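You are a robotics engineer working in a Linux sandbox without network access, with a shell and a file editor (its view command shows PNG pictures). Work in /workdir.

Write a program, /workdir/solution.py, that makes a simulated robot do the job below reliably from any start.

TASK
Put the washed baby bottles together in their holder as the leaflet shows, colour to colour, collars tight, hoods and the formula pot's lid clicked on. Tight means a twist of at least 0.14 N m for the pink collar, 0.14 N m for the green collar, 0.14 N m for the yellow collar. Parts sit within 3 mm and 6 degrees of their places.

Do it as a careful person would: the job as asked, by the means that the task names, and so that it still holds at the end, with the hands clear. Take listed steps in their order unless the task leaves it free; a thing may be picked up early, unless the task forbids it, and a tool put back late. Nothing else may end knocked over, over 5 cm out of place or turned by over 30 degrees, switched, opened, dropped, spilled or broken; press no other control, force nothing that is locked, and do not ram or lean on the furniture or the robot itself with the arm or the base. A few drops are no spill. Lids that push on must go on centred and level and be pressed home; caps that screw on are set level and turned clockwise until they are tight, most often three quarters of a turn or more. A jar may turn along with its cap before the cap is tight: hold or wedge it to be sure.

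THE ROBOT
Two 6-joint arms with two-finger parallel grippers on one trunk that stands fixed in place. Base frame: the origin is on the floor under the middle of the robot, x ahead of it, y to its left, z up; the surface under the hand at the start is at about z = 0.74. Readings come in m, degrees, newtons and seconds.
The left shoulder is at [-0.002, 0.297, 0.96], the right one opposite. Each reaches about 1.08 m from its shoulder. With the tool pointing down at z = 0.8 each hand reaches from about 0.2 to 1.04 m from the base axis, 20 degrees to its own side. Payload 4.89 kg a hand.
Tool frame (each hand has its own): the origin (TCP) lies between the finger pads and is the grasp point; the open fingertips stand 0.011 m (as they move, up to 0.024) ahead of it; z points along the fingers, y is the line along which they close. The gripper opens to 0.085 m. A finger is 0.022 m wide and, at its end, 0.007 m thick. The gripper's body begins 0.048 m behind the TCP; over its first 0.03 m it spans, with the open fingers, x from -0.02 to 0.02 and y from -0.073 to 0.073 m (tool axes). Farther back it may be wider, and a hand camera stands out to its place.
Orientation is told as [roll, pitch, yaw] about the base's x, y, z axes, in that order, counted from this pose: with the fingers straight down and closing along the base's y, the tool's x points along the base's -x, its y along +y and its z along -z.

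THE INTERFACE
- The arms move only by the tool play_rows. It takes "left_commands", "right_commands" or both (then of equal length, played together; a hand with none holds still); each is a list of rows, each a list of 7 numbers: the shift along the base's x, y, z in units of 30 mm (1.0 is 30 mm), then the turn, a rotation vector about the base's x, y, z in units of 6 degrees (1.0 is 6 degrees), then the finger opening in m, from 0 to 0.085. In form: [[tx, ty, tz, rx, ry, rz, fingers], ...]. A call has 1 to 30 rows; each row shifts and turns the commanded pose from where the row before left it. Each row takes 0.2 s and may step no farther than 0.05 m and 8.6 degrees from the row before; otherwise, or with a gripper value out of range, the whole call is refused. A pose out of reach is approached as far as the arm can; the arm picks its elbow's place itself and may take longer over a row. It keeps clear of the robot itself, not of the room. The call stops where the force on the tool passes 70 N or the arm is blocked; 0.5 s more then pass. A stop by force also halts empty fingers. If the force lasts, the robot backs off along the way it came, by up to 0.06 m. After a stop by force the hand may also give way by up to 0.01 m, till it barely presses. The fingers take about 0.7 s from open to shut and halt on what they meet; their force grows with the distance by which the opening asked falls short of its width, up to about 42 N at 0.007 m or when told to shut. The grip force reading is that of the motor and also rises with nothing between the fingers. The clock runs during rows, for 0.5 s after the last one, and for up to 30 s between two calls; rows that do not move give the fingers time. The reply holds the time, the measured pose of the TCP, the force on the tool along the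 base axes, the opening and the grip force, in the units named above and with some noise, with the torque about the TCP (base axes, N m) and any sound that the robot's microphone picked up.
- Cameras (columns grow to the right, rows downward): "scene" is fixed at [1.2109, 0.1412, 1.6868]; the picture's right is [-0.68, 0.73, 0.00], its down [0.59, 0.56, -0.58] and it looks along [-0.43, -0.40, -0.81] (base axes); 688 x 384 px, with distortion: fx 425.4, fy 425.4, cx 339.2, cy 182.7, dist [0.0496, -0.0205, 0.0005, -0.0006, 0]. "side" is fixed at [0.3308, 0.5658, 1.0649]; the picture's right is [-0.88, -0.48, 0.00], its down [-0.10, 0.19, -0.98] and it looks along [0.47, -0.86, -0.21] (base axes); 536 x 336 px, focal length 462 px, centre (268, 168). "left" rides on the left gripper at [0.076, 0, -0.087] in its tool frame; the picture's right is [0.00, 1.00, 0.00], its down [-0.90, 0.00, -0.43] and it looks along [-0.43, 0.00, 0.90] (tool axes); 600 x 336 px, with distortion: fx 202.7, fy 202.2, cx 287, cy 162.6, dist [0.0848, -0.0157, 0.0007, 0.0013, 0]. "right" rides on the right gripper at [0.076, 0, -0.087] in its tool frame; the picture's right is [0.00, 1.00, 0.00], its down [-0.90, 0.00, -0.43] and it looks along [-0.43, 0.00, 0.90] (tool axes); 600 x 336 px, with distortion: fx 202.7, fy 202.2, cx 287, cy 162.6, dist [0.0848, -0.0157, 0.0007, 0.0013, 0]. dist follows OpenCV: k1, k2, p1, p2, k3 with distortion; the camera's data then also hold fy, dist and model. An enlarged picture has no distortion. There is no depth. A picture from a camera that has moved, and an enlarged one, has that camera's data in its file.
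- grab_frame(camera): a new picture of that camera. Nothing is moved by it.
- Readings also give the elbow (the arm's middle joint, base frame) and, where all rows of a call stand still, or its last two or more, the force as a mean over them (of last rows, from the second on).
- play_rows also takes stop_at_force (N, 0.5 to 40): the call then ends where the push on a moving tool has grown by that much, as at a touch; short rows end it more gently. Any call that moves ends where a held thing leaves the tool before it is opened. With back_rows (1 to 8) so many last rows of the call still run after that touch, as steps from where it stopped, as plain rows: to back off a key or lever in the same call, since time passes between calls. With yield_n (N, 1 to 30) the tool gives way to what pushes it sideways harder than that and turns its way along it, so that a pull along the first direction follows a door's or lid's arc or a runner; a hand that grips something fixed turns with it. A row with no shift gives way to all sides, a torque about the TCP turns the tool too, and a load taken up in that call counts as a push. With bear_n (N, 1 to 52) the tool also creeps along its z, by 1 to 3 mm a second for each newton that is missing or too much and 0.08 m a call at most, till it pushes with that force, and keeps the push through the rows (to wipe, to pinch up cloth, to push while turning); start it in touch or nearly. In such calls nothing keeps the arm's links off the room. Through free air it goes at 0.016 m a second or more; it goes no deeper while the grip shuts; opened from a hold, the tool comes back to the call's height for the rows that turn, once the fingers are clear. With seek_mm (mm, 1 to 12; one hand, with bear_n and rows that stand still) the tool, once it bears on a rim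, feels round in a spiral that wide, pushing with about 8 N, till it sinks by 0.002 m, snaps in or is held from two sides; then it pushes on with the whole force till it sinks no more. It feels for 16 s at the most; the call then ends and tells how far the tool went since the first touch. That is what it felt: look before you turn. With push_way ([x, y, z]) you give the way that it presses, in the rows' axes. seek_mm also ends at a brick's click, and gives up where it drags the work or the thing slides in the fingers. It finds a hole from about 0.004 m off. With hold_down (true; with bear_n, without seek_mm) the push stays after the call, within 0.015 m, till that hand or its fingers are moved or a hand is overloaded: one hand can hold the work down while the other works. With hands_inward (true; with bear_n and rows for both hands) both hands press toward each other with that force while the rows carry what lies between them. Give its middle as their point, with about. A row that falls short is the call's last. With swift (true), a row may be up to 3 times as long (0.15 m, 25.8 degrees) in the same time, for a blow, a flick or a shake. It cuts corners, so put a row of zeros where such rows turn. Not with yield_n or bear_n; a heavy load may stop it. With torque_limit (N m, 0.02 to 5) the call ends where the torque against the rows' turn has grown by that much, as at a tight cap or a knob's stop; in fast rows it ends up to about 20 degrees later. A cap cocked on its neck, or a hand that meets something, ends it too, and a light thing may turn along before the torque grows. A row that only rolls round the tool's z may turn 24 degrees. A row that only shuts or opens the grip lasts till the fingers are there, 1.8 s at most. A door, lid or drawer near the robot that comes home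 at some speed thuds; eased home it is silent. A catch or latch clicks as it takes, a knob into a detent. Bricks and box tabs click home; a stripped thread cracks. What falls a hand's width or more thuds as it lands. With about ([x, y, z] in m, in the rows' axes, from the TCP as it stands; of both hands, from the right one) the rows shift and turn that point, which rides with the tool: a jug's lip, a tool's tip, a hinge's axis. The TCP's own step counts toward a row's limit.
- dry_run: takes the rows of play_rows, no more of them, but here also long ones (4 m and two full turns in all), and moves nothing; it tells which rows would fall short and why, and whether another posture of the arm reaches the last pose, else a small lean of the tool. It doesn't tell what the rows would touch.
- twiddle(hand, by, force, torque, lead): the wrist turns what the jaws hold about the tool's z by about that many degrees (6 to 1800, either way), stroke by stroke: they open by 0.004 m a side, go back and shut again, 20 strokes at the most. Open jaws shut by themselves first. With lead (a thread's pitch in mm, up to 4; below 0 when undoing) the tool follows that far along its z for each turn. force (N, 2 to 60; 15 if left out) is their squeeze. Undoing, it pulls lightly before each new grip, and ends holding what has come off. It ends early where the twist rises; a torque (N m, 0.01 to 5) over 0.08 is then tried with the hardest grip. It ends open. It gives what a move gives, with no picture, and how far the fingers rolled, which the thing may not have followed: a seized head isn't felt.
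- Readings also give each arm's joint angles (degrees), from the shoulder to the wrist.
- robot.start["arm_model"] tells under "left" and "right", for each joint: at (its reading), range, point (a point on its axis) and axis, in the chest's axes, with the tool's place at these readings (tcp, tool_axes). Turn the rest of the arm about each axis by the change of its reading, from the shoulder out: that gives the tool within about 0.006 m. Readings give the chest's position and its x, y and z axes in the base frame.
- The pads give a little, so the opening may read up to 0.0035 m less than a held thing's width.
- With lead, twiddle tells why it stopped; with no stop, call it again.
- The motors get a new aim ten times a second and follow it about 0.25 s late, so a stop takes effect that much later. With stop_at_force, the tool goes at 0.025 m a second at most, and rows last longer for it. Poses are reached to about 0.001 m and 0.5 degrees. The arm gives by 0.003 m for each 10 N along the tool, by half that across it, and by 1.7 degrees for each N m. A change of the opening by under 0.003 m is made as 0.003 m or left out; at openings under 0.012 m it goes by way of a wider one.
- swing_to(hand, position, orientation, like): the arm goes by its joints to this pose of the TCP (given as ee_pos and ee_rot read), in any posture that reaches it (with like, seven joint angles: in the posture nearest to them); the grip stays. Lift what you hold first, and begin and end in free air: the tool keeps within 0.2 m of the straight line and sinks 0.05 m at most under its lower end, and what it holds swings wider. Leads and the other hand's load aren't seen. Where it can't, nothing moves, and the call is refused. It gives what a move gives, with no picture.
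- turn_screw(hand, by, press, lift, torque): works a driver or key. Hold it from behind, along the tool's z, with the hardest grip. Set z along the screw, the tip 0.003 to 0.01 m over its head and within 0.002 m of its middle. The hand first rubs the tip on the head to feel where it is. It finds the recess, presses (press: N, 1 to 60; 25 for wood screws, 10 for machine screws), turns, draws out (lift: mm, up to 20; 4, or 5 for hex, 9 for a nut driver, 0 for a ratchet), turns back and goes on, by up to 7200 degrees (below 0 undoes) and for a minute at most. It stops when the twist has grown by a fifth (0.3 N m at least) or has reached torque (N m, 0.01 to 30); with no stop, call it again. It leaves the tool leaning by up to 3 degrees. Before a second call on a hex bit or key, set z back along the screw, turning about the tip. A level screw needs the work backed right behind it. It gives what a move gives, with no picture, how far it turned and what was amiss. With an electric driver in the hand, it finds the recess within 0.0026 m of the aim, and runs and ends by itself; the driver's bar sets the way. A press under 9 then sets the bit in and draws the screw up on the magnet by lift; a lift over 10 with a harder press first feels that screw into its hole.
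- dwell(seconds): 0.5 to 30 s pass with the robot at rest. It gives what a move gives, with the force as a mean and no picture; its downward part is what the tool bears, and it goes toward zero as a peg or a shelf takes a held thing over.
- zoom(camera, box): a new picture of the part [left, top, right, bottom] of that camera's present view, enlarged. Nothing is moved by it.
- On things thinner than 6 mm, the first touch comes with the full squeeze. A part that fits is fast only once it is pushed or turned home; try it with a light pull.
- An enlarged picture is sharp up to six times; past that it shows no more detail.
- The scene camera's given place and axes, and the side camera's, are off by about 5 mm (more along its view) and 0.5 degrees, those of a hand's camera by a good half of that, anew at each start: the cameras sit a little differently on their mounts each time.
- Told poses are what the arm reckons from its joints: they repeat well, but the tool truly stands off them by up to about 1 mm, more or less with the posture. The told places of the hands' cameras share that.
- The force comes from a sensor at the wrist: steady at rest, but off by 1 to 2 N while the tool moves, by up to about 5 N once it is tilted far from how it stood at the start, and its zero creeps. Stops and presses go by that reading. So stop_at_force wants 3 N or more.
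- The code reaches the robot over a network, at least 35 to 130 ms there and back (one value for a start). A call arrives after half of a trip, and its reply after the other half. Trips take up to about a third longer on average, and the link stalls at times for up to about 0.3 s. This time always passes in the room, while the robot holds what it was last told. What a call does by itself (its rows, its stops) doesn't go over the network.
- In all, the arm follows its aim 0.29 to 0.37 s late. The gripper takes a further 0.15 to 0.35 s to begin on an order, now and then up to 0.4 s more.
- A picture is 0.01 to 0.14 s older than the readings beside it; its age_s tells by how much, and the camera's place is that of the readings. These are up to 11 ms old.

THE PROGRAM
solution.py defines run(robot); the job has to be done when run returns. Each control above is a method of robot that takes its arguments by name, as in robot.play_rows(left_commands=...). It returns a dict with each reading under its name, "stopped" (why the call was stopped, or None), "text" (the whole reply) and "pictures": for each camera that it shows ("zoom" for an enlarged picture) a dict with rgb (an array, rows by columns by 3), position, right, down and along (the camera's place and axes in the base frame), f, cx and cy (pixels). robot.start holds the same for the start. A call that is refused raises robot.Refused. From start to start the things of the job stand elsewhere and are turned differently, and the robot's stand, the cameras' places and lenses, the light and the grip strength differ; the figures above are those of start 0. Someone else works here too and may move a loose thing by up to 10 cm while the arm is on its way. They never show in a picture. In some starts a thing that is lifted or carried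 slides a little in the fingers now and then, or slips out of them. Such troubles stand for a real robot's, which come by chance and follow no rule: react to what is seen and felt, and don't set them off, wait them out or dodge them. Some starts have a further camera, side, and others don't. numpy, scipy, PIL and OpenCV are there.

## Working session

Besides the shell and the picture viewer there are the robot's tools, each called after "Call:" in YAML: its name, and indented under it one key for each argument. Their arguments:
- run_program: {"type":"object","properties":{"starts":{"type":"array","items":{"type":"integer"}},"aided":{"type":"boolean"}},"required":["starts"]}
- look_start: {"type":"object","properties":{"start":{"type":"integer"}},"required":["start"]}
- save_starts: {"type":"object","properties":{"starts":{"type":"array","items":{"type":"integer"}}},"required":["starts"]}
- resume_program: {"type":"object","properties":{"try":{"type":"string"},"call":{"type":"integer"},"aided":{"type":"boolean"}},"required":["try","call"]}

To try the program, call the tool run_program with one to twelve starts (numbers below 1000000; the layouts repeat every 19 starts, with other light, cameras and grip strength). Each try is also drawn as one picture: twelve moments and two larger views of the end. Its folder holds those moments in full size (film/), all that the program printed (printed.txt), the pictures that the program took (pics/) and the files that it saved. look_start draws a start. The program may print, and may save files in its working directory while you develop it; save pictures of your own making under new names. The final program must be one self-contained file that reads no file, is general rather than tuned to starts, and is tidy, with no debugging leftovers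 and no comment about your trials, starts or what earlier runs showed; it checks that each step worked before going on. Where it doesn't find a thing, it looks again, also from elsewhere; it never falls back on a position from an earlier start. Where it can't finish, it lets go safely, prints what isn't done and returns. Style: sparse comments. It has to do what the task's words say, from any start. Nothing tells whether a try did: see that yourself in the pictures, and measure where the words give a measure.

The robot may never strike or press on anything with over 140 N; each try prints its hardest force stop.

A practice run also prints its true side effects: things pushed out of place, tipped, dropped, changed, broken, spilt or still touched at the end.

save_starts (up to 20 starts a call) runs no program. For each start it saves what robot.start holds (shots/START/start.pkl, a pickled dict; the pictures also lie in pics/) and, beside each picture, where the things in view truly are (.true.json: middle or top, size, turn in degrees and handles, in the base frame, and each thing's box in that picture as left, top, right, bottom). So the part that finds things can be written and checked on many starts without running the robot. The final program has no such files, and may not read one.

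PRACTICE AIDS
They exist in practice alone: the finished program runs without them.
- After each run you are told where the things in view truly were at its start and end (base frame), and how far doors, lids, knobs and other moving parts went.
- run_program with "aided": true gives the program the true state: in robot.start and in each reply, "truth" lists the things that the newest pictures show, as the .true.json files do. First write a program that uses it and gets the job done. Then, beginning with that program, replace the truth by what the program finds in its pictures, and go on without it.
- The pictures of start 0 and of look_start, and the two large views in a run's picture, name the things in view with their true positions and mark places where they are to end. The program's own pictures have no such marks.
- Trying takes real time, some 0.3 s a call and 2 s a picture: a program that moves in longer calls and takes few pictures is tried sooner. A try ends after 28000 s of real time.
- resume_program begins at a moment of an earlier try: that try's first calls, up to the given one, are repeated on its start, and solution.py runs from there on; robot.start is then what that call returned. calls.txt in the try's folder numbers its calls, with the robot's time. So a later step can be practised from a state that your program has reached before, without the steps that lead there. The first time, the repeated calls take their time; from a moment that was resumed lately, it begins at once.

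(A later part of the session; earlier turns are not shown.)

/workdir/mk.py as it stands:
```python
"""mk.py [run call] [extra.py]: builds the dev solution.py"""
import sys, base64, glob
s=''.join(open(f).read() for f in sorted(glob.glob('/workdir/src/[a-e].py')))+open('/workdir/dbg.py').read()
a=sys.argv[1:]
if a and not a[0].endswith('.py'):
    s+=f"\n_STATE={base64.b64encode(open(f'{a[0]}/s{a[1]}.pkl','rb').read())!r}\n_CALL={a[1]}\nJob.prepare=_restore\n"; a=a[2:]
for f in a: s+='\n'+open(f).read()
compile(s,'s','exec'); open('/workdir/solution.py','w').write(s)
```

Call:
run_program:
  starts: [7,26,45,64,83,1014,102,121]
  aided: true

```text
start 7: the program ran to its end; ended at 109 s after 49 calls; force stops 0; side effects: none; picture: runs/059_start7/film.png
truly, at the start (base frame, m): pink baby bottle middle [0.636, -0.482, 0.795], turned -94.0 degrees; vent tube middle [1.078, 0.076, 0.751], turned 179.0 degrees; teat middle [0.628, -0.04, 0.759], turned 126.0 degrees; green baby bottle middle [0.882, 0.162, 0.795], turned -20.0 degrees; vent tube middle [0.925, 0.065, 0.751], turned 152.0 degrees; teat middle [0.697, -0.023, 0.759], turned 38.0 degrees; yellow baby bottle middle [0.795, -0.082, 0.795], turned -43.0 degrees; vent tube middle [0.824, 0.079, 0.751], turned -24.0 degrees; teat middle [0.936, -0.357, 0.759], turned 88.0 degrees; formula pot middle [0.672, -0.297, 0.771], turned 24.0 degrees; pink collar middle [0.631, 0.122, 0.75], turned -122.0 degrees; pink hood middle [1.008, -0.208, 0.763], turned 70.0 degrees; green collar middle [0.853, -0.389, 0.75], turned 102.0 degrees; green hood middle [1.002, -0.061, 0.763], turned -120.0 degrees; yellow collar middle [0.763, -0.491, 0.75], turned 71.0 degrees; yellow hood middle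 [0.714, 0.181, 0.763], turned 142.0 degrees
truly, at the end (base frame, m): pink baby bottle middle [0.636, -0.482, 0.795], turned -94.0 degrees; vent tube middle [0.659, -0.158, 0.751], turned -80.0 degrees; teat middle [0.628, -0.04, 0.759], turned 126.0 degrees; green baby bottle middle [0.882, 0.162, 0.795], turned -20.0 degrees; vent tube middle [0.925, 0.065, 0.751], turned 152.0 degrees; teat middle [0.697, -0.023, 0.759], turned 38.0 degrees; yellow baby bottle middle [0.795, -0.082, 0.795], turned -43.0 degrees; vent tube middle [0.824, 0.079, 0.751], turned -24.0 degrees; teat middle [0.936, -0.357, 0.759], turned 88.0 degrees; formula pot middle [0.672, -0.297, 0.771], turned 24.0 degrees; pink collar middle [0.631, 0.122, 0.75], turned -122.0 degrees; pink hood middle [1.008, -0.208, 0.763], turned 70.0 degrees; green collar middle [0.853, -0.389, 0.75], turned 102.0 degrees; green hood middle [1.002, -0.061, 0.763], turned -120.0 degrees; yellow collar middle [0.763, -0.491, 0.75], turned 71.0 degrees; yellow hood middle [0.714, 0.181, 0.763], turned 142.0 degrees
moved
Not done: bottle in the pink well, bottle in the green well, bottle in the yellow well, tube in the pink well, tube in the green well, tube in the yellow well, teat in the pink well, teat in the green well, teat in the yellow well, collar in the pink well, collar in the green well, collar in the yellow well, hood in the pink well, hood in the green well, hood in the yellow well, pot in the purple well, lid in the purple well.

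start 26: the program ran to its end; ended at 111 s after 49 calls; force stops 0; side effects: none; picture: runs/059_start26/film.png
truly, at the start (base frame, m): pink baby bottle middle [0.636, -0.482, 0.795], turned -94.0 degrees; vent tube middle [1.078, 0.076, 0.751], turned 179.0 degrees; teat middle [0.628, -0.04, 0.759], turned 126.0 degrees; green baby bottle middle [0.882, 0.162, 0.795], turned -20.0 degrees; vent tube middle [0.925, 0.065, 0.751], turned 152.0 degrees; teat middle [0.697, -0.024, 0.759], turned 38.0 degrees; yellow baby bottle middle [0.795, -0.082, 0.795], turned -43.0 degrees; vent tube middle [0.824, 0.079, 0.751], turned -24.0 degrees; teat middle [0.936, -0.358, 0.759], turned 88.0 degrees; formula pot middle [0.672, -0.298, 0.771], turned 24.0 degrees; pink collar middle [0.631, 0.122, 0.75], turned -122.0 degrees; pink hood middle [1.008, -0.209, 0.763], turned 70.0 degrees; green collar middle [0.852, -0.389, 0.75], turned 102.0 degrees; green hood middle [1.002, -0.061, 0.763], turned -120.0 degrees; yellow collar middle [0.763, -0.492, 0.75], turned 71.0 degrees; yellow hood middle [0.714, 0.181, 0.763], turned 142.0 degrees
truly, at the end (base frame, m): pink baby bottle middle [0.636, -0.482, 0.795], turned -94.0 degrees; vent tube middle [0.66, -0.154, 0.751], turned -77.0 degrees; teat middle [0.628, -0.04, 0.759], turned 126.0 degrees; green baby bottle middle [0.882, 0.162, 0.795], turned -20.0 degrees; vent tube middle [0.925, 0.065, 0.751], turned 152.0 degrees; teat middle [0.697, -0.024, 0.759], turned 38.0 degrees; yellow baby bottle middle [0.795, -0.082, 0.795], turned -43.0 degrees; vent tube middle [0.824, 0.079, 0.751], turned -24.0 degrees; teat middle [0.936, -0.358, 0.759], turned 88.0 degrees; formula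 pot middle [0.672, -0.298, 0.771], turned 24.0 degrees; pink collar middle [0.631, 0.122, 0.75], turned -122.0 degrees; pink hood middle [1.008, -0.209, 0.763], turned 70.0 degrees; green collar middle [0.852, -0.389, 0.75], turned 102.0 degrees; green hood middle [1.002, -0.061, 0.763], turned -120.0 degrees; yellow collar middle [0.763, -0.492, 0.75], turned 71.0 degrees; yellow hood middle [0.714, 0.181, 0.763], turned 142.0 degrees
moved
Not done: bottle in the pink well, bottle in the green well, bottle in the yellow well, tube in the pink well, tube in the green well, tube in the yellow well, teat in the pink well, teat in the green well, teat in the yellow well, collar in the pink well, collar in the green well, collar in the yellow well, hood in the pink well, hood in the green well, hood in the yellow well, pot in the purple well, lid in the purple well.

start 45: the program ran to its end; ended at 117 s after 60 calls; force stops 0; side effects: none; picture: runs/059_start45/film.png
truly, at the start (base frame, m): pink baby bottle middle [0.636, -0.482, 0.795], turned -94.0 degrees; vent tube middle [1.078, 0.076, 0.751], turned 179.0 degrees; teat middle [0.628, -0.04, 0.759], turned 126.0 degrees; green baby bottle middle [0.882, 0.162, 0.795], turned -20.0 degrees; vent tube middle [0.925, 0.065, 0.751], turned 152.0 degrees; teat middle [0.697, -0.024, 0.759], turned 38.0 degrees; yellow baby bottle middle [0.795, -0.082, 0.795], turned -43.0 degrees; vent tube middle [0.824, 0.079, 0.751], turned -24.0 degrees; teat middle [0.936, -0.358, 0.759], turned 88.0 degrees; formula pot middle [0.672, -0.298, 0.771], turned 24.0 degrees; pink collar middle [0.631, 0.122, 0.75], turned -122.0 degrees; pink hood middle [1.008, -0.209, 0.763], turned 70.0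 degrees; green collar middle [0.852, -0.389, 0.75], turned 102.0 degrees; green hood middle [1.002, -0.061, 0.763], turned -120.0 degrees; yellow collar middle [0.763, -0.492, 0.75], turned 71.0 degrees; yellow hood middle [0.714, 0.181, 0.763], turned 142.0 degrees
truly, at the end (base frame, m): pink baby bottle middle [0.636, -0.482, 0.795], turned -94.0 degrees; vent tube middle [1.084, 0.074, 0.751], turned 178.0 degrees; teat middle [0.628, -0.04, 0.759], turned 126.0 degrees; green baby bottle middle [0.882, 0.162, 0.795], turned -20.0 degrees; vent tube middle [0.925, 0.065, 0.751], turned 152.0 degrees; teat middle [0.697, -0.024, 0.759], turned 38.0 degrees; yellow baby bottle middle [0.795, -0.082, 0.795], turned -43.0 degrees; vent tube middle [0.824, 0.079, 0.751], turned -24.0 degrees; teat middle [0.936, -0.358, 0.759], turned 88.0 degrees; formula pot middle [0.672, -0.298, 0.771], turned 24.0 degrees; pink collar middle [0.631, 0.122, 0.75], turned -122.0 degrees; pink hood middle [1.008, -0.209, 0.763], turned 70.0 degrees; green collar middle [0.852, -0.389, 0.75], turned 102.0 degrees; green hood middle [1.002, -0.061, 0.763], turned -120.0 degrees; yellow collar middle [0.763, -0.492, 0.75], turned 71.0 degrees; yellow hood middle [0.714, 0.181, 0.763], turned 142.0 degrees
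the fingers did not close on the part
Not done: bottle in the pink well, bottle in the green well, bottle in the yellow well, tube in the pink well, tube in the green well, tube in the yellow well, teat in the pink well, teat in the green well, teat in the yellow well, collar in the pink well, collar in the green well, collar in the yellow well, hood in the pink well, hood in the green well, hood in the yellow well, pot in the purple well, lid in the purple well.

start 64: the program ran to its end; ended at 109 s after 49 calls; force stops 0; side effects: none; picture: runs/059_start64/film.png
truly, at the start (base frame, m): pink baby bottle middle [0.636, -0.482, 0.795], turned -94.0 degrees; vent tube middle [1.078, 0.076, 0.751], turned 179.0 degrees; teat middle [0.628, -0.04, 0.759], turned 126.0 degrees; green baby bottle middle [0.882, 0.162, 0.795], turned -20.0 degrees; vent tube middle [0.925, 0.065, 0.751], turned 152.0 degrees; teat middle [0.697, -0.023, 0.759], turned 38.0 degrees; yellow baby bottle middle [0.795, -0.082, 0.795], turned -43.0 degrees; vent tube middle [0.824, 0.079, 0.751], turned -24.0 degrees; teat middle [0.936, -0.357, 0.759], turned 88.0 degrees; formula pot middle [0.672, -0.297, 0.771], turned 24.0 degrees; pink collar middle [0.631, 0.122, 0.75], turned -122.0 degrees; pink hood middle [1.008, -0.208, 0.763], turned 70.0 degrees; green collar middle [0.853, -0.389, 0.75], turned 102.0 degrees; green hood middle [1.002, -0.061, 0.763], turned -120.0 degrees; yellow collar middle [0.763, -0.491, 0.75], turned 71.0 degrees; yellow hood middle [0.714, 0.181, 0.763], turned 142.0 degrees
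truly, at the end (base frame, m): pink baby bottle middle [0.636, -0.482, 0.795], turned -94.0 degrees; vent tube middle [0.66, -0.156, 0.751], turned -79.0 degrees; teat middle [0.628, -0.04, 0.759], turned 126.0 degrees; green baby bottle middle [0.882, 0.162, 0.795], turned -20.0 degrees; vent tube middle [0.925, 0.065, 0.751], turned 152.0 degrees; teat middle [0.697, -0.023, 0.759], turned 38.0 degrees; yellow baby bottle middle [0.795, -0.082, 0.795], turned -43.0 degrees; vent tube middle [0.824, 0.079, 0.751], turned -24.0 degrees; teat middle [0.936, -0.357, 0.759], turned 88.0 degrees; formula pot middle [0.672, -0.297, 0.771], turned 24.0 degrees; pink collar middle [0.631, 0.122, 0.75], turned -122.0 degrees; pink hood middle [1.008, -0.208, 0.763], turned 70.0 degrees; green collar middle [0.853, -0.389, 0.75], turned 102.0 degrees; green hood middle [1.002, -0.061, 0.763], turned -120.0 degrees; yellow collar middle [0.763, -0.491, 0.75], turned 71.0 degrees; yellow hood middle [0.714, 0.181, 0.763], turned 142.0 degrees
moved
Not done: bottle in the pink well, bottle in the green well, bottle in the yellow well, tube in the pink well, tube in the green well, tube in the yellow well, teat in the pink well, teat in the green well, teat in the yellow well, collar in the pink well, collar in the green well, collar in the yellow well, hood in the pink well, hood in the green well, hood in the yellow well, pot in the purple well, lid in the purple well.

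start 83: the program ran to its end; ended at 114 s after 48 calls; force stops 0; side effects: none; picture: runs/059_start83/film.png
truly, at the start (base frame, m): pink baby bottle middle [0.636, -0.482, 0.795], turned -94.0 degrees; vent tube middle [1.078, 0.076, 0.751], turned 179.0 degrees; teat middle [0.628, -0.04, 0.759], turned 126.0 degrees; green baby bottle middle [0.882, 0.162, 0.795], turned -20.0 degrees; vent tube middle [0.925, 0.065, 0.751], turned 152.0 degrees; teat middle [0.697, -0.024, 0.759], turned 38.0 degrees; yellow baby bottle middle [0.795, -0.082, 0.795], turned -43.0 degrees; vent tube middle [0.824, 0.079, 0.751], turned -24.0 degrees; teat middle [0.936, -0.358, 0.759], turned 88.0 degrees; formula pot middle [0.672, -0.298, 0.771], turned 24.0 degrees; pink collar middle [0.631, 0.122, 0.75], turned -122.0 degrees; pink hood middle [1.008, -0.209, 0.763], turned 70.0 degrees; green collar middle [0.852, -0.389, 0.75], turned 102.0 degrees; green hood middle [1.002, -0.061, 0.763], turned -120.0 degrees; yellow collar middle [0.763, -0.492, 0.75], turned 71.0 degrees; yellow hood middle [0.714, 0.181, 0.763], turned 142.0 degrees
truly, at the end (base frame, m): pink baby bottle middle [0.636, -0.482, 0.795], turned -94.0 degrees; vent tube middle [0.66, -0.157, 0.751], turned -82.0 degrees; teat middle [0.628, -0.04, 0.759], turned 126.0 degrees; green baby bottle middle [0.882, 0.162, 0.795], turned -20.0 degrees; vent tube middle [0.925, 0.065, 0.751], turned 152.0 degrees; teat middle [0.697, -0.024, 0.759], turned 38.0 degrees; yellow baby bottle middle [0.795, -0.082, 0.795], turned -43.0 degrees; vent tube middle [0.824, 0.079, 0.751], turned -24.0 degrees; teat middle [0.936, -0.358, 0.759], turned 88.0 degrees; formula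 pot middle [0.672, -0.298, 0.771], turned 24.0 degrees; pink collar middle [0.631, 0.122, 0.75], turned -122.0 degrees; pink hood middle [1.008, -0.209, 0.763], turned 70.0 degrees; green collar middle [0.852, -0.389, 0.75], turned 102.0 degrees; green hood middle [1.002, -0.061, 0.763], turned -120.0 degrees; yellow collar middle [0.763, -0.492, 0.75], turned 71.0 degrees; yellow hood middle [0.714, 0.181, 0.763], turned 142.0 degrees
moved
Not done: bottle in the pink well, bottle in the green well, bottle in the yellow well, tube in the pink well, tube in the green well, tube in the yellow well, teat in the pink well, teat in the green well, teat in the yellow well, collar in the pink well, collar in the green well, collar in the yellow well, hood in the pink well, hood in the green well, hood in the yellow well, pot in the purple well, lid in the purple well.

start 1014: the program ran to its end; ended at 105 s after 49 calls; force stops 0; side effects: none; picture: runs/059_start1014/film.png
truly, at the start (base frame, m): pink baby bottle middle [0.636, -0.482, 0.795], turned -94.0 degrees; vent tube middle [1.078, 0.076, 0.751], turned 179.0 degrees; teat middle [0.628, -0.04, 0.759], turned 126.0 degrees; green baby bottle middle [0.882, 0.162, 0.795], turned -20.0 degrees; vent tube middle [0.925, 0.065, 0.751], turned 152.0 degrees; teat middle [0.697, -0.023, 0.759], turned 38.0 degrees; yellow baby bottle middle [0.795, -0.082, 0.795], turned -43.0 degrees; vent tube middle [0.824, 0.079, 0.751], turned -24.0 degrees; teat middle [0.936, -0.357, 0.759], turned 88.0 degrees; formula pot middle [0.672, -0.297, 0.771], turned 24.0 degrees; pink collar middle [0.631, 0.122, 0.75], turned -122.0 degrees; pink hood middle [1.008, -0.208, 0.763], turned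 70.0 degrees; green collar middle [0.853, -0.389, 0.75], turned 102.0 degrees; green hood middle [1.002, -0.061, 0.763], turned -120.0 degrees; yellow collar middle [0.763, -0.491, 0.75], turned 71.0 degrees; yellow hood middle [0.714, 0.181, 0.763], turned 142.0 degrees
truly, at the end (base frame, m): pink baby bottle middle [0.636, -0.482, 0.795], turned -94.0 degrees; vent tube middle [0.66, -0.154, 0.751], turned -78.0 degrees; teat middle [0.628, -0.04, 0.759], turned 126.0 degrees; green baby bottle middle [0.882, 0.162, 0.795], turned -20.0 degrees; vent tube middle [0.925, 0.065, 0.751], turned 152.0 degrees; teat middle [0.697, -0.023, 0.759], turned 38.0 degrees; yellow baby bottle middle [0.795, -0.082, 0.795], turned -43.0 degrees; vent tube middle [0.824, 0.079, 0.751], turned -24.0 degrees; teat middle [0.936, -0.357, 0.759], turned 88.0 degrees; formula pot middle [0.672, -0.297, 0.771], turned 24.0 degrees; pink collar middle [0.631, 0.122, 0.75], turned -122.0 degrees; pink hood middle [1.008, -0.208, 0.763], turned 70.0 degrees; green collar middle [0.853, -0.389, 0.75], turned 102.0 degrees; green hood middle [1.002, -0.061, 0.763], turned -120.0 degrees; yellow collar middle [0.763, -0.491, 0.75], turned 71.0 degrees; yellow hood middle [0.714, 0.181, 0.763], turned 142.0 degrees
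moved
Not done: bottle in the pink well, bottle in the green well, bottle in the yellow well, tube in the pink well, tube in the green well, tube in the yellow well, teat in the pink well, teat in the green well, teat in the yellow well, collar in the pink well, collar in the green well, collar in the yellow well, hood in the pink well, hood in the green well, hood in the yellow well, pot in the purple well, lid in the purple well.

start 102: the program ran to its end; ended at 103 s after 46 calls; force stops 0; side effects: none; picture: runs/059_start102/film.png
truly, at the start (base frame, m): pink baby bottle middle [0.636, -0.482, 0.795], turned -94.0 degrees; vent tube middle [1.078, 0.076, 0.751], turned 179.0 degrees; teat middle [0.628, -0.04, 0.759], turned 126.0 degrees; green baby bottle middle [0.882, 0.162, 0.795], turned -20.0 degrees; vent tube middle [0.925, 0.065, 0.751], turned 152.0 degrees; teat middle [0.697, -0.023, 0.759], turned 38.0 degrees; yellow baby bottle middle [0.795, -0.082, 0.795], turned -43.0 degrees; vent tube middle [0.824, 0.079, 0.751], turned -24.0 degrees; teat middle [0.936, -0.357, 0.759], turned 88.0 degrees; formula pot middle [0.672, -0.297, 0.771], turned 24.0 degrees; pink collar middle [0.631, 0.122, 0.75], turned -122.0 degrees; pink hood middle [1.008, -0.208, 0.763], turned 70.0 degrees; green collar middle [0.853, -0.389, 0.75], turned 102.0 degrees; green hood middle [1.002, -0.061, 0.763], turned -120.0 degrees; yellow collar middle [0.763, -0.491, 0.75], turned 71.0 degrees; yellow hood middle [0.714, 0.181, 0.763], turned 142.0 degrees
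truly, at the end (base frame, m): pink baby bottle middle [0.636, -0.482, 0.795], turned -94.0 degrees; vent tube middle [0.66, -0.154, 0.751], turned -74.0 degrees; teat middle [0.628, -0.04, 0.759], turned 126.0 degrees; green baby bottle middle [0.882, 0.162, 0.795], turned -20.0 degrees; vent tube middle [0.925, 0.065, 0.751], turned 152.0 degrees; teat middle [0.697, -0.023, 0.759], turned 38.0 degrees; yellow baby bottle middle [0.795, -0.082, 0.795], turned -43.0 degrees; vent tube middle [0.824, 0.079, 0.751], turned -24.0 degrees; teat middle [0.936, -0.357, 0.759], turned 88.0 degrees; formula pot middle [0.672, -0.297, 0.771], turned 24.0 degrees; pink collar middle [0.631, 0.122, 0.75], turned -122.0 degrees; pink hood middle [1.008, -0.208, 0.763], turned 70.0 degrees; green collar middle [0.853, -0.389, 0.75], turned 102.0 degrees; green hood middle [1.002, -0.061, 0.763], turned -120.0 degrees; yellow collar middle [0.763, -0.491, 0.75], turned 71.0 degrees; yellow hood middle [0.714, 0.181, 0.763], turned 142.0 degrees
moved
Not done: bottle in the pink well, bottle in the green well, bottle in the yellow well, tube in the pink well, tube in the green well, tube in the yellow well, teat in the pink well, teat in the green well, teat in the yellow well, collar in the pink well, collar in the green well, collar in the yellow well, hood in the pink well, hood in the green well, hood in the yellow well, pot in the purple well, lid in the purple well.

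start 121: the program ran to its end; ended at 105 s after 47 calls; force stops 0; side effects: none; picture: runs/059_start121/film.png
truly, at the start (base frame, m): pink baby bottle middle [0.636, -0.482, 0.795], turned -94.0 degrees; vent tube middle [1.078, 0.076, 0.751], turned 179.0 degrees; teat middle [0.628, -0.04, 0.759], turned 126.0 degrees; green baby bottle middle [0.882, 0.162, 0.795], turned -20.0 degrees; vent tube middle [0.925, 0.065, 0.751], turned 152.0 degrees; teat middle [0.697, -0.024, 0.759], turned 38.0 degrees; yellow baby bottle middle [0.795, -0.082, 0.795], turned -43.0 degrees; vent tube middle [0.824, 0.079, 0.751], turned -24.0 degrees; teat middle [0.936, -0.358, 0.759], turned 88.0 degrees; formula pot middle [0.672, -0.298, 0.771], turned 24.0 degrees; pink collar middle [0.631, 0.122, 0.75], turned -122.0 degrees; pink hood middle [1.008, -0.209, 0.763], turned 70.0 degrees; green collar middle [0.852, -0.389, 0.75], turned 102.0 degrees; green hood middle [1.002, -0.061, 0.763], turned -120.0 degrees; yellow collar middle [0.763, -0.492, 0.75], turned 71.0 degrees; yellow hood middle [0.714, 0.181, 0.763], turned 142.0 degrees
truly, at the end (base frame, m): pink baby bottle middle [0.636, -0.482, 0.795], turned -94.0 degrees; vent tube middle [0.661, -0.156, 0.751], turned -79.0 degrees; teat middle [0.628, -0.04, 0.759], turned 126.0 degrees; green baby bottle middle [0.882, 0.162, 0.795], turned -20.0 degrees; vent tube middle [0.925, 0.065, 0.751], turned 152.0 degrees; teat middle [0.697, -0.024, 0.759], turned 38.0 degrees; yellow baby bottle middle [0.795, -0.082, 0.795], turned -43.0 degrees; vent tube middle [0.824, 0.079, 0.751], turned -24.0 degrees; teat middle [0.936, -0.358, 0.759], turned 88.0 degrees; formula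 pot middle [0.672, -0.298, 0.771], turned 24.0 degrees; pink collar middle [0.631, 0.122, 0.75], turned -122.0 degrees; pink hood middle [1.008, -0.209, 0.763], turned 70.0 degrees; green collar middle [0.852, -0.389, 0.75], turned 102.0 degrees; green hood middle [1.002, -0.061, 0.763], turned -120.0 degrees; yellow collar middle [0.763, -0.492, 0.75], turned 71.0 degrees; yellow hood middle [0.714, 0.181, 0.763], turned 142.0 degrees
moved
Not done: bottle in the pink well, bottle in the green well, bottle in the yellow well, tube in the pink well, tube in the green well, tube in the yellow well, teat in the pink well, teat in the green well, teat in the yellow well, collar in the pink well, collar in the green well, collar in the yellow well, hood in the pink well, hood in the green well, hood in the yellow well, pot in the purple well, lid in the purple well.
```

```bash
cd /workdir; for s in 7 26 45 64 83 1014 102 121; do echo == $s; cut -c1-230 runs/059_start$s/log.txt | sed -n '/take/,$p' | grep -v "^Not done"; done
```

```text
== 7
35/v14 take left tube blue [1.08 0.077 0.752] 0.8701 err [0.3, 0.6, 0.7] tilt 81/80 open 0.018 slant 0 False 0.1745
40/v14   width 0.0032 21.2
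43/v15   in hand 0.8776 0.0032 20.6 0.6594 [-0.584 -3.3 1.09] prior err [2.7, 0.1, 4.6] tilt 80/74 fit err [2.1, -3.2, 5.7] tilt 78/74
45/v15   set down [0.660 -0.160 0.751] 0.003674
== 26
35/v14 take left tube blue [1.08 0.076 0.751] 0.7639 err [-0.7, 0.0, 0.5] tilt 81/80 open 0.018 slant 0 False 0.1745
40/v14   width 0.0029 22.6
43/v15   in hand 0.6577 0.0029 22.2 0.4797 [-1.19 -6.8 4.25] prior err [4.7, -0.1, 7.1] tilt 81/70 fit err [3.5, -6.9, 11.3] tilt 79/70
45/v15   set down [0.660 -0.160 0.751] 0.005916
== 45
34/v14 take left tube blue [1.08 0.077 0.752] 0.7828 err [-0.9, 0.8, 0.9] tilt 81/80 open 0.018 slant 0 False 0.1745
36/v14    ! stopped in row 1 (left hand): the held thing left the tool; the commanded pose is now the measured one
37/v14   pinch -0.003
42/v14   pinch -0.003
47/v14    ! stopped in row 1 (left hand): the held thing left the tool; the commanded pose is now the measured one
48/v14   pinch -0.003
53/v14   pinch -0.003
58/v14   width 0 32
== 64
35/v14 take left tube blue [1.08 0.076 0.752] 0.6894 err [-0.0, -0.1, 0.6] tilt 81/80 open 0.018 slant 0 False 0.1745
40/v14   width 0.0033 27.5
43/v15   in hand 0.8425 0.0033 27.6 0.5999 [-1.15 -4.43 2.92] prior err [3.6, -0.4, 5.0] tilt 81/71 fit err [2.5, -4.8, 7.9] tilt 77/71
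45/v15   set down [0.660 -0.160 0.751] 0.005078
== 83
34/v14 take left tube blue [1.08 0.076 0.752] 0.8562 err [-1.3, -0.2, 0.8] tilt 81/80 open 0.018 slant 0 False 0.1745
39/v14   width 0.0031 35.9
42/v15   in hand 0.8767 0.0031 35.3 0.5599 [-1.42 -3.52 -0.054] prior err [3.5, -0.4, 5.5] tilt 81/72 fit err [2.1, -3.9, 5.5] tilt 75/72
44/v15   set down [0.660 -0.160 0.751] 0.004214
== 1014
35/v14 take left tube blue [1.08 0.076 0.752] 0.8194 err [-1.1, 0.4, 0.7] tilt 81/80 open 0.018 slant 0 False 0.1745
40/v14   width 0.0027 23.4
43/v15   in hand 0.7415 0.0027 23.4 0.5139 [-1.19 -6.09 4.07] prior err [4.7, -0.7, 7.1] tilt 80/71 fit err [3.5, -6.8, 11.1] tilt 79/71
45/v15   set down [0.660 -0.160 0.751] 0.006301
== 102
35/v14 take left tube blue [1.08 0.076 0.751] 0.8239 err [1.6, -0.2, 0.4] tilt 81/80 open 0.018 slant 0 False 0.1745
37/v14   width 0.0031 28.8
40/v15   in hand 0.7945 0.0027 29.5 0.6733 [-0.618 -3.35 1.55] prior err [3.9, -1.9, 5.8] tilt 80/73 fit err [3.3, -5.2, 7.3] tilt 78/73
42/v15   set down [0.660 -0.160 0.751] 0.003636
== 121
35/v14 take left tube blue [1.08 0.076 0.752] 0.7811 err [-1.3, 0.3, 0.8] tilt 81/80 open 0.018 slant 0 False 0.1745
38/v14   width 0.0029 18.8
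41/v15   in hand 0.7755 0.0032 18.6 0.5066 [-1.22 -5.69 2.98] prior err [4.3, -1.0, 6.7] tilt 81/71 fit err [3.1, -6.7, 9.7] tilt 78/71
43/v15   set down [0.660 -0.160 0.751] 0.005753
```

```bash
cd /workdir; cp -r src src_060; python mk.py x8.py
```

```text
(no output)
```

Call:
run_program:
  starts: [0,1,16,17,18,23,24,25]
  aided: true

```text
start 0: the program ran to its end; ended at 1644 s after 832 calls; force stops 0; side effects: none; picture: runs/060_start0/film.png
truly, at the start (base frame, m): pink baby bottle middle [0.821, -0.471, 0.795], turned 53.0 degrees; vent tube middle [0.738, 0.057, 0.751], turned -42.0 degrees; teat middle [0.703, -0.391, 0.759], turned 116.0 degrees; green baby bottle middle [0.824, -0.006, 0.795], turned 106.0 degrees; vent tube middle [0.909, -0.208, 0.751], turned -29.0 degrees; teat middle [0.639, -0.422, 0.759], turned 172.0 degrees; yellow baby bottle middle [0.995, 0.02, 0.795], turned 24.0 degrees; vent tube middle [0.705, -0.231, 0.751], turned -100.0 degrees; teat middle [0.608, -0.511, 0.759], turned -98.0 degrees; formula pot middle [0.732, -0.569, 0.771], turned 77.0 degrees; pink collar middle [0.595, -0.114, 0.75], turned -67.0 degrees; pink hood middle [0.574, -0.425, 0.763], turned -14.0 degrees; green collar middle [0.833, -0.574, 0.75], turned -80.0 degrees; green hood middle [0.583, -0.216, 0.763], turned 56.0 degrees; yellow collar middle [0.902, -0.399, 0.75], turned 63.0 degrees; yellow hood middle [0.681, -0.125, 0.763], turned -5.0 degrees
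truly, at the end (base frame, m): pink baby bottle middle [0.808, -0.132, 0.801], turned -27.0 degrees; vent tube middle [0.808, -0.133, 0.822], turned -109.0 degrees; teat middle [0.807, -0.213, 0.878], turned 29.0 degrees; green baby bottle middle [0.807, -0.213, 0.801], turned 19.0 degrees; vent tube middle [0.806, -0.293, 0.822], turned -57.0 degrees; teat middle [0.806, -0.293, 0.878], turned -85.0 degrees; yellow baby bottle middle [0.806, -0.293, 0.801], turned -57.0 degrees; vent tube middle [0.807, -0.213, 0.822], turned 115.0 degrees; teat middle [0.808, -0.133, 0.878], turned -174.0 degrees; formula pot middle [0.806, -0.372, 0.777], turned 112.0 degrees; pink collar middle [0.808, -0.132, 0.855], turned 133.0 degrees; pink hood middle [0.808, -0.132, 0.88], turned 16.0 degrees; green collar middle [0.807, -0.213, 0.855], turned 37.0 degrees; green hood middle [0.807, -0.213, 0.88], turned 23.0 degrees; yellow collar middle [0.806, -0.293, 0.855], turned 133.0 degrees; yellow hood middle [0.806, -0.293, 0.88], turned -15.0 degrees
At the yellow well: the part slipped out of the fingers.
At the yellow well: the part slipped out of the fingers.
At the yellow well: the part slipped out of the fingers.
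At the yellow well: the part slipped out of the fingers.
At the yellow well: the part slipped out of the fingers.
At the green well: the part slipped out of the fingers.
At the green well: the part slipped out of the fingers.
At the purple well: the part slipped out of the fingers.
The bottles and the pot are put together.

start 1: the program ran to its end; ended at 1938 s after 973 calls; force stops 0; side effects: none; picture: runs/060_start1/film.png
truly, at the start (base frame, m): pink baby bottle middle [0.691, -0.685, 0.795], turned -106.0 degrees; vent tube middle [0.834, -0.02, 0.751], turned -14.0 degrees; teat middle [0.505, -0.269, 0.759], turned -38.0 degrees; green baby bottle middle [0.591, -0.061, 0.795], turned -114.0 degrees; vent tube middle [0.787, 0.044, 0.751], turned -149.0 degrees; teat middle [0.556, -0.472, 0.759], turned 174.0 degrees; yellow baby bottle middle [0.573, -0.302, 0.795], turned 95.0 degrees; vent tube middle [0.782, -0.163, 0.751], turned -44.0 degrees; teat middle [0.53, -0.578, 0.759], turned -161.0 degrees; formula pot middle [0.492, -0.648, 0.771], turned 20.0 degrees; pink collar middle [0.383, -0.076, 0.75], turned 61.0 degrees; pink hood middle [0.782, -0.361, 0.763], turned 69.0 degrees; green collar middle [0.673, -0.585, 0.75], turned -102.0 degrees; green hood middle [0.487, -0.416, 0.763], turned -58.0 degrees; yellow collar middle [0.746, -0.492, 0.75], turned -72.0 degrees; yellow hood middle [0.596, 0.053, 0.763], turned 39.0 degrees
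truly, at the end (base frame, m): pink baby bottle middle [0.658, -0.184, 0.801], turned 152.0 degrees; vent tube middle [0.658, -0.264, 0.822], turned 83.0 degrees; teat middle [0.658, -0.183, 0.878], turned -179.0 degrees; green baby bottle middle [0.657, -0.264, 0.801], turned 154.0 degrees; vent tube middle [0.658, -0.183, 0.822], turned 17.0 degrees; teat middle [0.657, -0.264, 0.878], turned 73.0 degrees; yellow baby bottle middle [0.655, -0.344, 0.801], turned 109.0 degrees; vent tube middle [0.655, -0.344, 0.822], turned 132.0 degrees; teat middle [0.655, -0.344, 0.878], turned -10.0 degrees; formula pot middle [0.656, -0.425, 0.777], turned 120.0 degrees; pink collar middle [0.658, -0.184, 0.855], turned -154.0 degrees; pink hood middle [0.658, -0.184, 0.88], turned 79.0 degrees; green collar middle [0.657, -0.264, 0.855], turned -7.0 degrees; green hood middle [0.657, -0.264, 0.88], turned -49.0 degrees; yellow collar middle [0.655, -0.344, 0.855], turned 0.0 degrees; yellow hood middle [0.655, -0.344, 0.88], turned 70.0 degrees
At the green well: the part slipped out of the fingers.
At the green well: the part slipped out of the fingers.
At the green well: the part slipped out of the fingers.
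At the yellow well: the part slipped out of the fingers.
At the yellow well: the part slipped out of the fingers.
At the yellow well: the part slipped out of the fingers.
At the green well: the part slipped out of the fingers.
At the yellow well: the part slipped out of the fingers.
At the yellow well: the part slipped out of the fingers.
At the yellow well: the part slipped out of the fingers.
At the purple well: the part slipped out of the fingers.
At the purple well: the part slipped out of the fingers.
The bottles and the pot are put together.

start 16: the program ran to its end; ended at 1922 s after 950 calls; force stops 0; side effects: none; picture: runs/060_start16/film.png
truly, at the start (base frame, m): pink baby bottle middle [0.718, -0.663, 0.795], turned 173.0 degrees; vent tube middle [0.817, -0.01, 0.751], turned -11.0 degrees; teat middle [0.437, 0.069, 0.759], turned 16.0 degrees; green baby bottle middle [0.581, 0.018, 0.795], turned 13.0 degrees; vent tube middle [0.536, -0.133, 0.751], turned -168.0 degrees; teat middle [0.736, -0.453, 0.759], turned 91.0 degrees; yellow baby bottle middle [0.616, -0.057, 0.795], turned 89.0 degrees; vent tube middle [0.763, -0.261, 0.751], turned 55.0 degrees; teat middle [0.467, -0.593, 0.759], turned 11.0 degrees; formula pot middle [0.765, -0.367, 0.771], turned 118.0 degrees; pink collar middle [0.547, -0.365, 0.75], turned 147.0 degrees; pink hood middle [0.713, -0.521, 0.763], turned -179.0 degrees; green collar middle [0.576, -0.544, 0.75], turned -170.0 degrees; green hood middle [0.504, -0.484, 0.763], turned -88.0 degrees; yellow collar middle [0.585, -0.665, 0.75], turned 147.0 degrees; yellow hood middle [0.483, -0.252, 0.763], turned -159.0 degrees
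truly, at the end (base frame, m): pink baby bottle middle [0.655, -0.186, 0.801], turned -157.0 degrees; vent tube middle [0.653, -0.346, 0.822], turned 0.0 degrees; teat middle [0.654, -0.185, 0.878], turned -122.0 degrees; green baby bottle middle [0.654, -0.265, 0.801], turned -142.0 degrees; vent tube middle [0.654, -0.265, 0.822], turned -8.0 degrees; teat middle [0.653, -0.346, 0.878], turned -2.0 degrees; yellow baby bottle middle [0.653, -0.345, 0.801], turned -47.0 degrees; vent tube middle [0.654, -0.185, 0.822], turned 113.0 degrees; teat middle [0.654, -0.265, 0.878], turned -48.0 degrees; formula pot middle [0.653, -0.426, 0.777], turned 117.0 degrees; pink collar middle [0.655, -0.186, 0.855], turned -81.0 degrees; pink hood middle [0.655, -0.186, 0.88], turned -89.0 degrees; green collar middle [0.654, -0.265, 0.855], turned -64.0 degrees; green hood middle [0.654, -0.265, 0.88], turned -58.0 degrees; yellow collar middle [0.653, -0.345, 0.855], turned 92.0 degrees; yellow hood middle [0.653, -0.345, 0.88], turned -168.0 degrees
At the pink well: the part slipped out of the fingers.
At the green well: the part slipped out of the fingers.
At the pink well: the part slipped out of the fingers.
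At the green well: the part slipped out of the fingers.
At the green well: the part slipped out of the fingers.
At the green well: the part slipped out of the fingers.
At the pink well: the part slipped out of the fingers.
The bottles and the pot are put together.

start 17: the program ran to its end; ended at 1718 s after 877 calls; force stops 0; side effects: none; picture: runs/060_start17/film.png
truly, at the start (base frame, m): pink baby bottle middle [0.591, -0.5, 0.795], turned 121.0 degrees; vent tube middle [0.519, 0.005, 0.751], turned 94.0 degrees; teat middle [0.574, -0.063, 0.759], turned -60.0 degrees; green baby bottle middle [0.759, 0.23, 0.795], turned -81.0 degrees; vent tube middle [0.513, 0.149, 0.751], turned 156.0 degrees; teat middle [0.451, -0.205, 0.759], turned 103.0 degrees; yellow baby bottle middle [0.641, 0.077, 0.795], turned -68.0 degrees; vent tube middle [0.731, 0.152, 0.786], turned -166.0 degrees; teat middle [0.715, -0.524, 0.759], turned 153.0 degrees; formula pot middle [0.439, -0.442, 0.771], turned -173.0 degrees; pink collar middle [0.655, 0.167, 0.75], turned 68.0 degrees; pink hood middle [0.469, -0.541, 0.763], turned -110.0 degrees; green collar middle [0.507, -0.31, 0.75], turned -169.0 degrees; green hood middle [0.76, -0.153, 0.763], turned -145.0 degrees; yellow collar middle [0.777, -0.241, 0.75], turned -93.0 degrees; yellow hood middle [0.893, 0.101, 0.763], turned -177.0 degrees
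truly, at the end (base frame, m): pink baby bottle middle [0.658, -0.041, 0.801], turned 38.0 degrees; vent tube middle [0.657, -0.122, 0.822], turned -43.0 degrees; teat middle [0.657, -0.121, 0.878], turned 156.0 degrees; green baby bottle middle [0.656, -0.122, 0.801], turned 55.0 degrees; vent tube middle [0.655, -0.202, 0.822], turned 75.0 degrees; teat middle [0.657, -0.041, 0.878], turned -25.0 degrees; yellow baby bottle middle [0.655, -0.202, 0.801], turned 152.0 degrees; formula pot middle [0.653, -0.282, 0.777], turned -63.0 degrees; pink collar middle [0.658, -0.041, 0.855], turned 128.0 degrees; pink hood middle [0.658, -0.041, 0.88], turned -60.0 degrees; green collar middle [0.656, -0.122, 0.855], turned -113.0 degrees; green hood middle [0.656, -0.122, 0.88], turned 155.0 degrees; yellow collar middle [0.655, -0.202, 0.855], turned 87.0 degrees; yellow hood middle [0.655, -0.202, 0.88], turned 152.0 degrees; formula pot lid middle [0.653, -0.282, 0.806], turned -57.0 degrees
At the green well: the part slipped out of the fingers.
At the green well: the part slipped out of the fingers.
At the yellow well: the part slipped out of the fingers.
At the green well: the part slipped out of the fingers.
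At the green well: the part slipped out of the fingers.
The bottles and the pot are put together.

start 18: the program ran to its end; ended at 1799 s after 887 calls; force stops 0; side effects: none; picture: runs/060_start18/film.png
truly, at the start (base frame, m): pink baby bottle middle [0.658, -0.184, 0.795], turned -179.0 degrees; vent tube middle [0.756, 0.008, 0.751], turned -9.0 degrees; teat middle [0.645, -0.078, 0.759], turned 33.0 degrees; green baby bottle middle [0.564, 0.046, 0.795], turned -153.0 degrees; vent tube middle [0.567, -0.159, 0.751], turned 178.0 degrees; teat middle [0.878, -0.306, 0.759], turned -75.0 degrees; yellow baby bottle middle [0.56, -0.045, 0.795], turned -92.0 degrees; vent tube middle [0.791, 0.131, 0.751], turned -98.0 degrees; teat middle [0.693, -0.438, 0.759], turned -2.0 degrees; formula pot middle [0.833, -0.487, 0.771], turned 77.0 degrees; pink collar middle [0.654, -0.257, 0.75], turned -117.0 degrees; pink hood middle [0.6, -0.395, 0.763], turned 101.0 degrees; green collar middle [0.527, -0.31, 0.75], turned -158.0 degrees; green hood middle [0.501, -0.178, 0.763], turned 158.0 degrees; yellow collar middle [0.869, -0.243, 0.75], turned 93.0 degrees; yellow hood middle [0.871, -0.143, 0.763], turned 53.0 degrees
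truly, at the end (base frame, m): pink baby bottle middle [0.756, -0.085, 0.801], turned 101.0 degrees; vent tube middle [0.755, -0.245, 0.822], turned -65.0 degrees; teat middle [0.755, -0.085, 0.878], turned -48.0 degrees; green baby bottle middle [0.754, -0.166, 0.801], turned 105.0 degrees; vent tube middle [0.755, -0.085, 0.822], turned 64.0 degrees; teat middle [0.755, -0.245, 0.878], turned 115.0 degrees; yellow baby bottle middle [0.755, -0.246, 0.801], turned 148.0 degrees; vent tube middle [0.755, -0.166, 0.822], turned 70.0 degrees; teat middle [0.755, -0.166, 0.878], turned -101.0 degrees; formula pot middle [0.754, -0.326, 0.777], turned -153.0 degrees; pink collar middle [0.756, -0.085, 0.855], turned 43.0 degrees; pink hood middle [0.756, -0.085, 0.88], turned 131.0 degrees; green collar middle [0.754, -0.166, 0.855], turned 2.0 degrees; green hood middle [0.754, -0.166, 0.88], turned 142.0 degrees; yellow collar middle [0.755, -0.246, 0.855], turned 140.0 degrees; yellow hood middle [0.755, -0.246, 0.88], turned 43.0 degrees
At the green well: the part stands too high.
At the yellow well: the part slipped out of the fingers.
At the yellow well: the part slipped out of the fingers.
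At the yellow well: the part slipped out of the fingers.
At the green well: the part slipped out of the fingers.
At the pink well: the part slipped out of the fingers.
At the pink well: the part slipped out of the fingers.
At the pink well: the part slipped out of the fingers.
At the pink well: the part is not where it was.
At the green well: the part slipped out of the fingers.
The bottles and the pot are put together.

start 23: the program ran to its end; ended at 2044 s after 1036 calls; force stops 0; side effects: none; picture: runs/060_start23/film.png
truly, at the start (base frame, m): pink baby bottle middle [0.706, -0.232, 0.795], turned -171.0 degrees; vent tube middle [0.381, 0.253, 0.751], turned 57.0 degrees; teat middle [0.711, 0.222, 0.759], turned -133.0 degrees; green baby bottle middle [0.631, 0.066, 0.795], turned -26.0 degrees; vent tube middle [0.389, -0.089, 0.751], turned 100.0 degrees; teat middle [0.422, -0.227, 0.759], turned -15.0 degrees; yellow baby bottle middle [0.717, -0.11, 0.795], turned 99.0 degrees; vent tube middle [0.568, 0.212, 0.76], turned -16.0 degrees; teat middle [0.551, -0.517, 0.759], turned -83.0 degrees; formula pot middle [0.803, -0.444, 0.771], turned -165.0 degrees; pink collar middle [0.358, 0.077, 0.75], turned 150.0 degrees; pink hood middle [0.457, -0.447, 0.763], turned 53.0 degrees; green collar middle [0.647, -0.443, 0.75], turned -55.0 degrees; green hood middle [0.5, -0.214, 0.763], turned 156.0 degrees; yellow collar middle [0.549, 0.108, 0.75], turned 79.0 degrees; yellow hood middle [0.453, 0.114, 0.763], turned 58.0 degrees
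truly, at the end (base frame, m): pink baby bottle middle [0.606, -0.035, 0.801], turned 105.0 degrees; vent tube middle [0.606, -0.116, 0.822], turned -103.0 degrees; teat middle [0.606, -0.116, 0.878], turned 97.0 degrees; green baby bottle middle [0.606, -0.116, 0.801], turned -147.0 degrees; vent tube middle [0.607, -0.036, 0.822], turned -4.0 degrees; teat middle [0.607, -0.036, 0.878], turned -109.0 degrees; yellow baby bottle middle [0.605, -0.196, 0.801], turned -29.0 degrees; vent tube middle [0.606, -0.196, 0.822], turned -150.0 degrees; teat middle [0.606, -0.196, 0.878], turned -112.0 degrees; formula pot middle [0.606, -0.276, 0.777], turned -33.0 degrees; pink collar middle [0.606, -0.035, 0.855], turned 93.0 degrees; pink hood middle [0.606, -0.035, 0.88], turned -53.0 degrees; green collar middle [0.606, -0.116, 0.855], turned 44.0 degrees; green hood middle [0.606, -0.116, 0.88], turned 128.0 degrees; yellow collar middle [0.605, -0.196, 0.855], turned -95.0 degrees; yellow hood middle [0.605, -0.196, 0.88], turned 28.0 degrees
At the yellow well: the part slipped out of the fingers.
At the pink well: the part slipped out of the fingers.
At the yellow well: the part slipped out of the fingers.
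At the pink well: the part slipped out of the fingers.
At the pink well: the part slipped out of the fingers.
At the green well: the part slipped out of the fingers.
At the green well: the part slipped out of the fingers.
At the purple well: the part slipped out of the fingers.
At the purple well: the part slipped out of the fingers.
At the purple well: the part slipped out of the fingers.
At the purple well: the part slipped out of the fingers.
The bottles and the pot are put together.

start 24: the program ran to its end; ended at 1764 s after 890 calls; force stops 0; side effects: none; picture: runs/060_start24/film.png
truly, at the start (base frame, m): pink baby bottle middle [0.756, -0.204, 0.795], turned 180.0 degrees; vent tube middle [0.514, 0.239, 0.751], turned -20.0 degrees; teat middle [0.535, -0.3, 0.759], turned -163.0 degrees; green baby bottle middle [0.561, 0.08, 0.795], turned -20.0 degrees; vent tube middle [0.586, 0.202, 0.751], turned -36.0 degrees; teat middle [0.384, -0.018, 0.759], turned 154.0 degrees; yellow baby bottle middle [0.756, -0.091, 0.795], turned -134.0 degrees; vent tube middle [0.531, -0.011, 0.751], turned 15.0 degrees; teat middle [0.543, -0.225, 0.759], turned -3.0 degrees; formula pot middle [0.725, -0.473, 0.771], turned -162.0 degrees; pink collar middle [0.429, 0.163, 0.75], turned 55.0 degrees; pink hood middle [0.622, -0.512, 0.763], turned -3.0 degrees; green collar middle [0.594, -0.409, 0.75], turned -123.0 degrees; green hood middle [0.442, -0.164, 0.763], turned 38.0 degrees; yellow collar middle [0.711, -0.366, 0.75], turned 103.0 degrees; yellow hood middle [0.672, 0.156, 0.763], turned 156.0 degrees
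truly, at the end (base frame, m): pink baby bottle middle [0.658, -0.036, 0.801], turned 77.0 degrees; vent tube middle [0.657, -0.116, 0.822], turned -151.0 degrees; teat middle [0.658, -0.036, 0.878], turned 99.0 degrees; green baby bottle middle [0.657, -0.116, 0.801], turned -150.0 degrees; vent tube middle [0.658, -0.036, 0.822], turned -133.0 degrees; teat middle [0.657, -0.116, 0.878], turned 14.0 degrees; yellow baby bottle middle [0.658, -0.196, 0.801], turned -165.0 degrees; vent tube middle [0.658, -0.195, 0.822], turned -106.0 degrees; teat middle [0.657, -0.196, 0.878], turned -83.0 degrees; formula pot middle [0.658, -0.277, 0.777], turned 118.0 degrees; pink collar middle [0.658, -0.036, 0.855], turned -17.0 degrees; pink hood middle [0.658, -0.036, 0.88], turned 47.0 degrees; green collar middle [0.657, -0.116, 0.855], turned 158.0 degrees; green hood middle [0.657, -0.116, 0.88], turned 38.0 degrees; yellow collar middle [0.658, -0.196, 0.855], turned 166.0 degrees; yellow hood middle [0.658, -0.196, 0.88], turned 6.0 degrees
At the pink well: the part slipped out of the fingers.
At the yellow well: the part slipped out of the fingers.
At the yellow well: the part slipped out of the fingers.
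At the purple well: the part slipped out of the fingers.
At the purple well: the part slipped out of the fingers.
At the purple well: the part slipped out of the fingers.
At the purple well: the part slipped out of the fingers.
The bottles and the pot are put together.

start 25: the program ran to its end; ended at 1836 s after 885 calls; force stops 0; side effects: none; picture: runs/060_start25/film.png
truly, at the start (base frame, m): pink baby bottle middle [0.747, -0.288, 0.795], turned 14.0 degrees; vent tube middle [0.517, -0.104, 0.751], turned 127.0 degrees; teat middle [0.373, 0.106, 0.759], turned -17.0 degrees; green baby bottle middle [0.654, 0.05, 0.795], turned -112.0 degrees; vent tube middle [0.546, 0.019, 0.751], turned 141.0 degrees; teat middle [0.49, -0.33, 0.759], turned 65.0 degrees; yellow baby bottle middle [0.787, -0.092, 0.795], turned 116.0 degrees; vent tube middle [0.47, 0.052, 0.751], turned -4.0 degrees; teat middle [0.479, -0.403, 0.759], turned -41.0 degrees; formula pot middle [0.661, -0.57, 0.771], turned -155.0 degrees; pink collar middle [0.599, 0.132, 0.75], turned -22.0 degrees; pink hood middle [0.591, -0.438, 0.763], turned -174.0 degrees; green collar middle [0.75, -0.557, 0.75], turned 108.0 degrees; green hood middle [0.557, -0.194, 0.763], turned 131.0 degrees; yellow collar middle [0.758, -0.215, 0.75], turned -10.0 degrees; yellow hood middle [0.416, -0.07, 0.763], turned -52.0 degrees
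truly, at the end (base frame, m): pink baby bottle middle [0.652, -0.084, 0.801], turned -71.0 degrees; vent tube middle [0.653, -0.164, 0.822], turned 79.0 degrees; teat middle [0.654, -0.244, 0.878], turned -166.0 degrees; green baby bottle middle [0.653, -0.164, 0.801], turned 104.0 degrees; vent tube middle [0.652, -0.084, 0.822], turned 6.0 degrees; teat middle [0.652, -0.084, 0.878], turned -17.0 degrees; yellow baby bottle middle [0.653, -0.244, 0.801], turned -7.0 degrees; vent tube middle [0.654, -0.244, 0.822], turned 175.0 degrees; teat middle [0.653, -0.164, 0.878], turned -132.0 degrees; formula pot middle [0.654, -0.325, 0.777], turned -135.0 degrees; pink collar middle [0.652, -0.084, 0.855], turned -60.0 degrees; pink hood middle [0.652, -0.084, 0.88], turned -135.0 degrees; green collar middle [0.653, -0.164, 0.855], turned 28.0 degrees; green hood middle [0.653, -0.164, 0.88], turned 157.0 degrees; yellow collar middle [0.653, -0.244, 0.855], turned 48.0 degrees; yellow hood middle [0.653, -0.244, 0.88], turned -72.0 degrees
At the green well: the part slipped out of the fingers.
At the green well: the part slipped out of the fingers.
At the yellow well: the part slipped out of the fingers.
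At the yellow well: the part slipped out of the fingers.
At the yellow well: the part slipped out of the fingers.
At the green well: the part slipped out of the fingers.
At the green well: the part slipped out of the fingers.
At the green well: the part slipped out of the fingers.
The bottles and the pot are put together.
```

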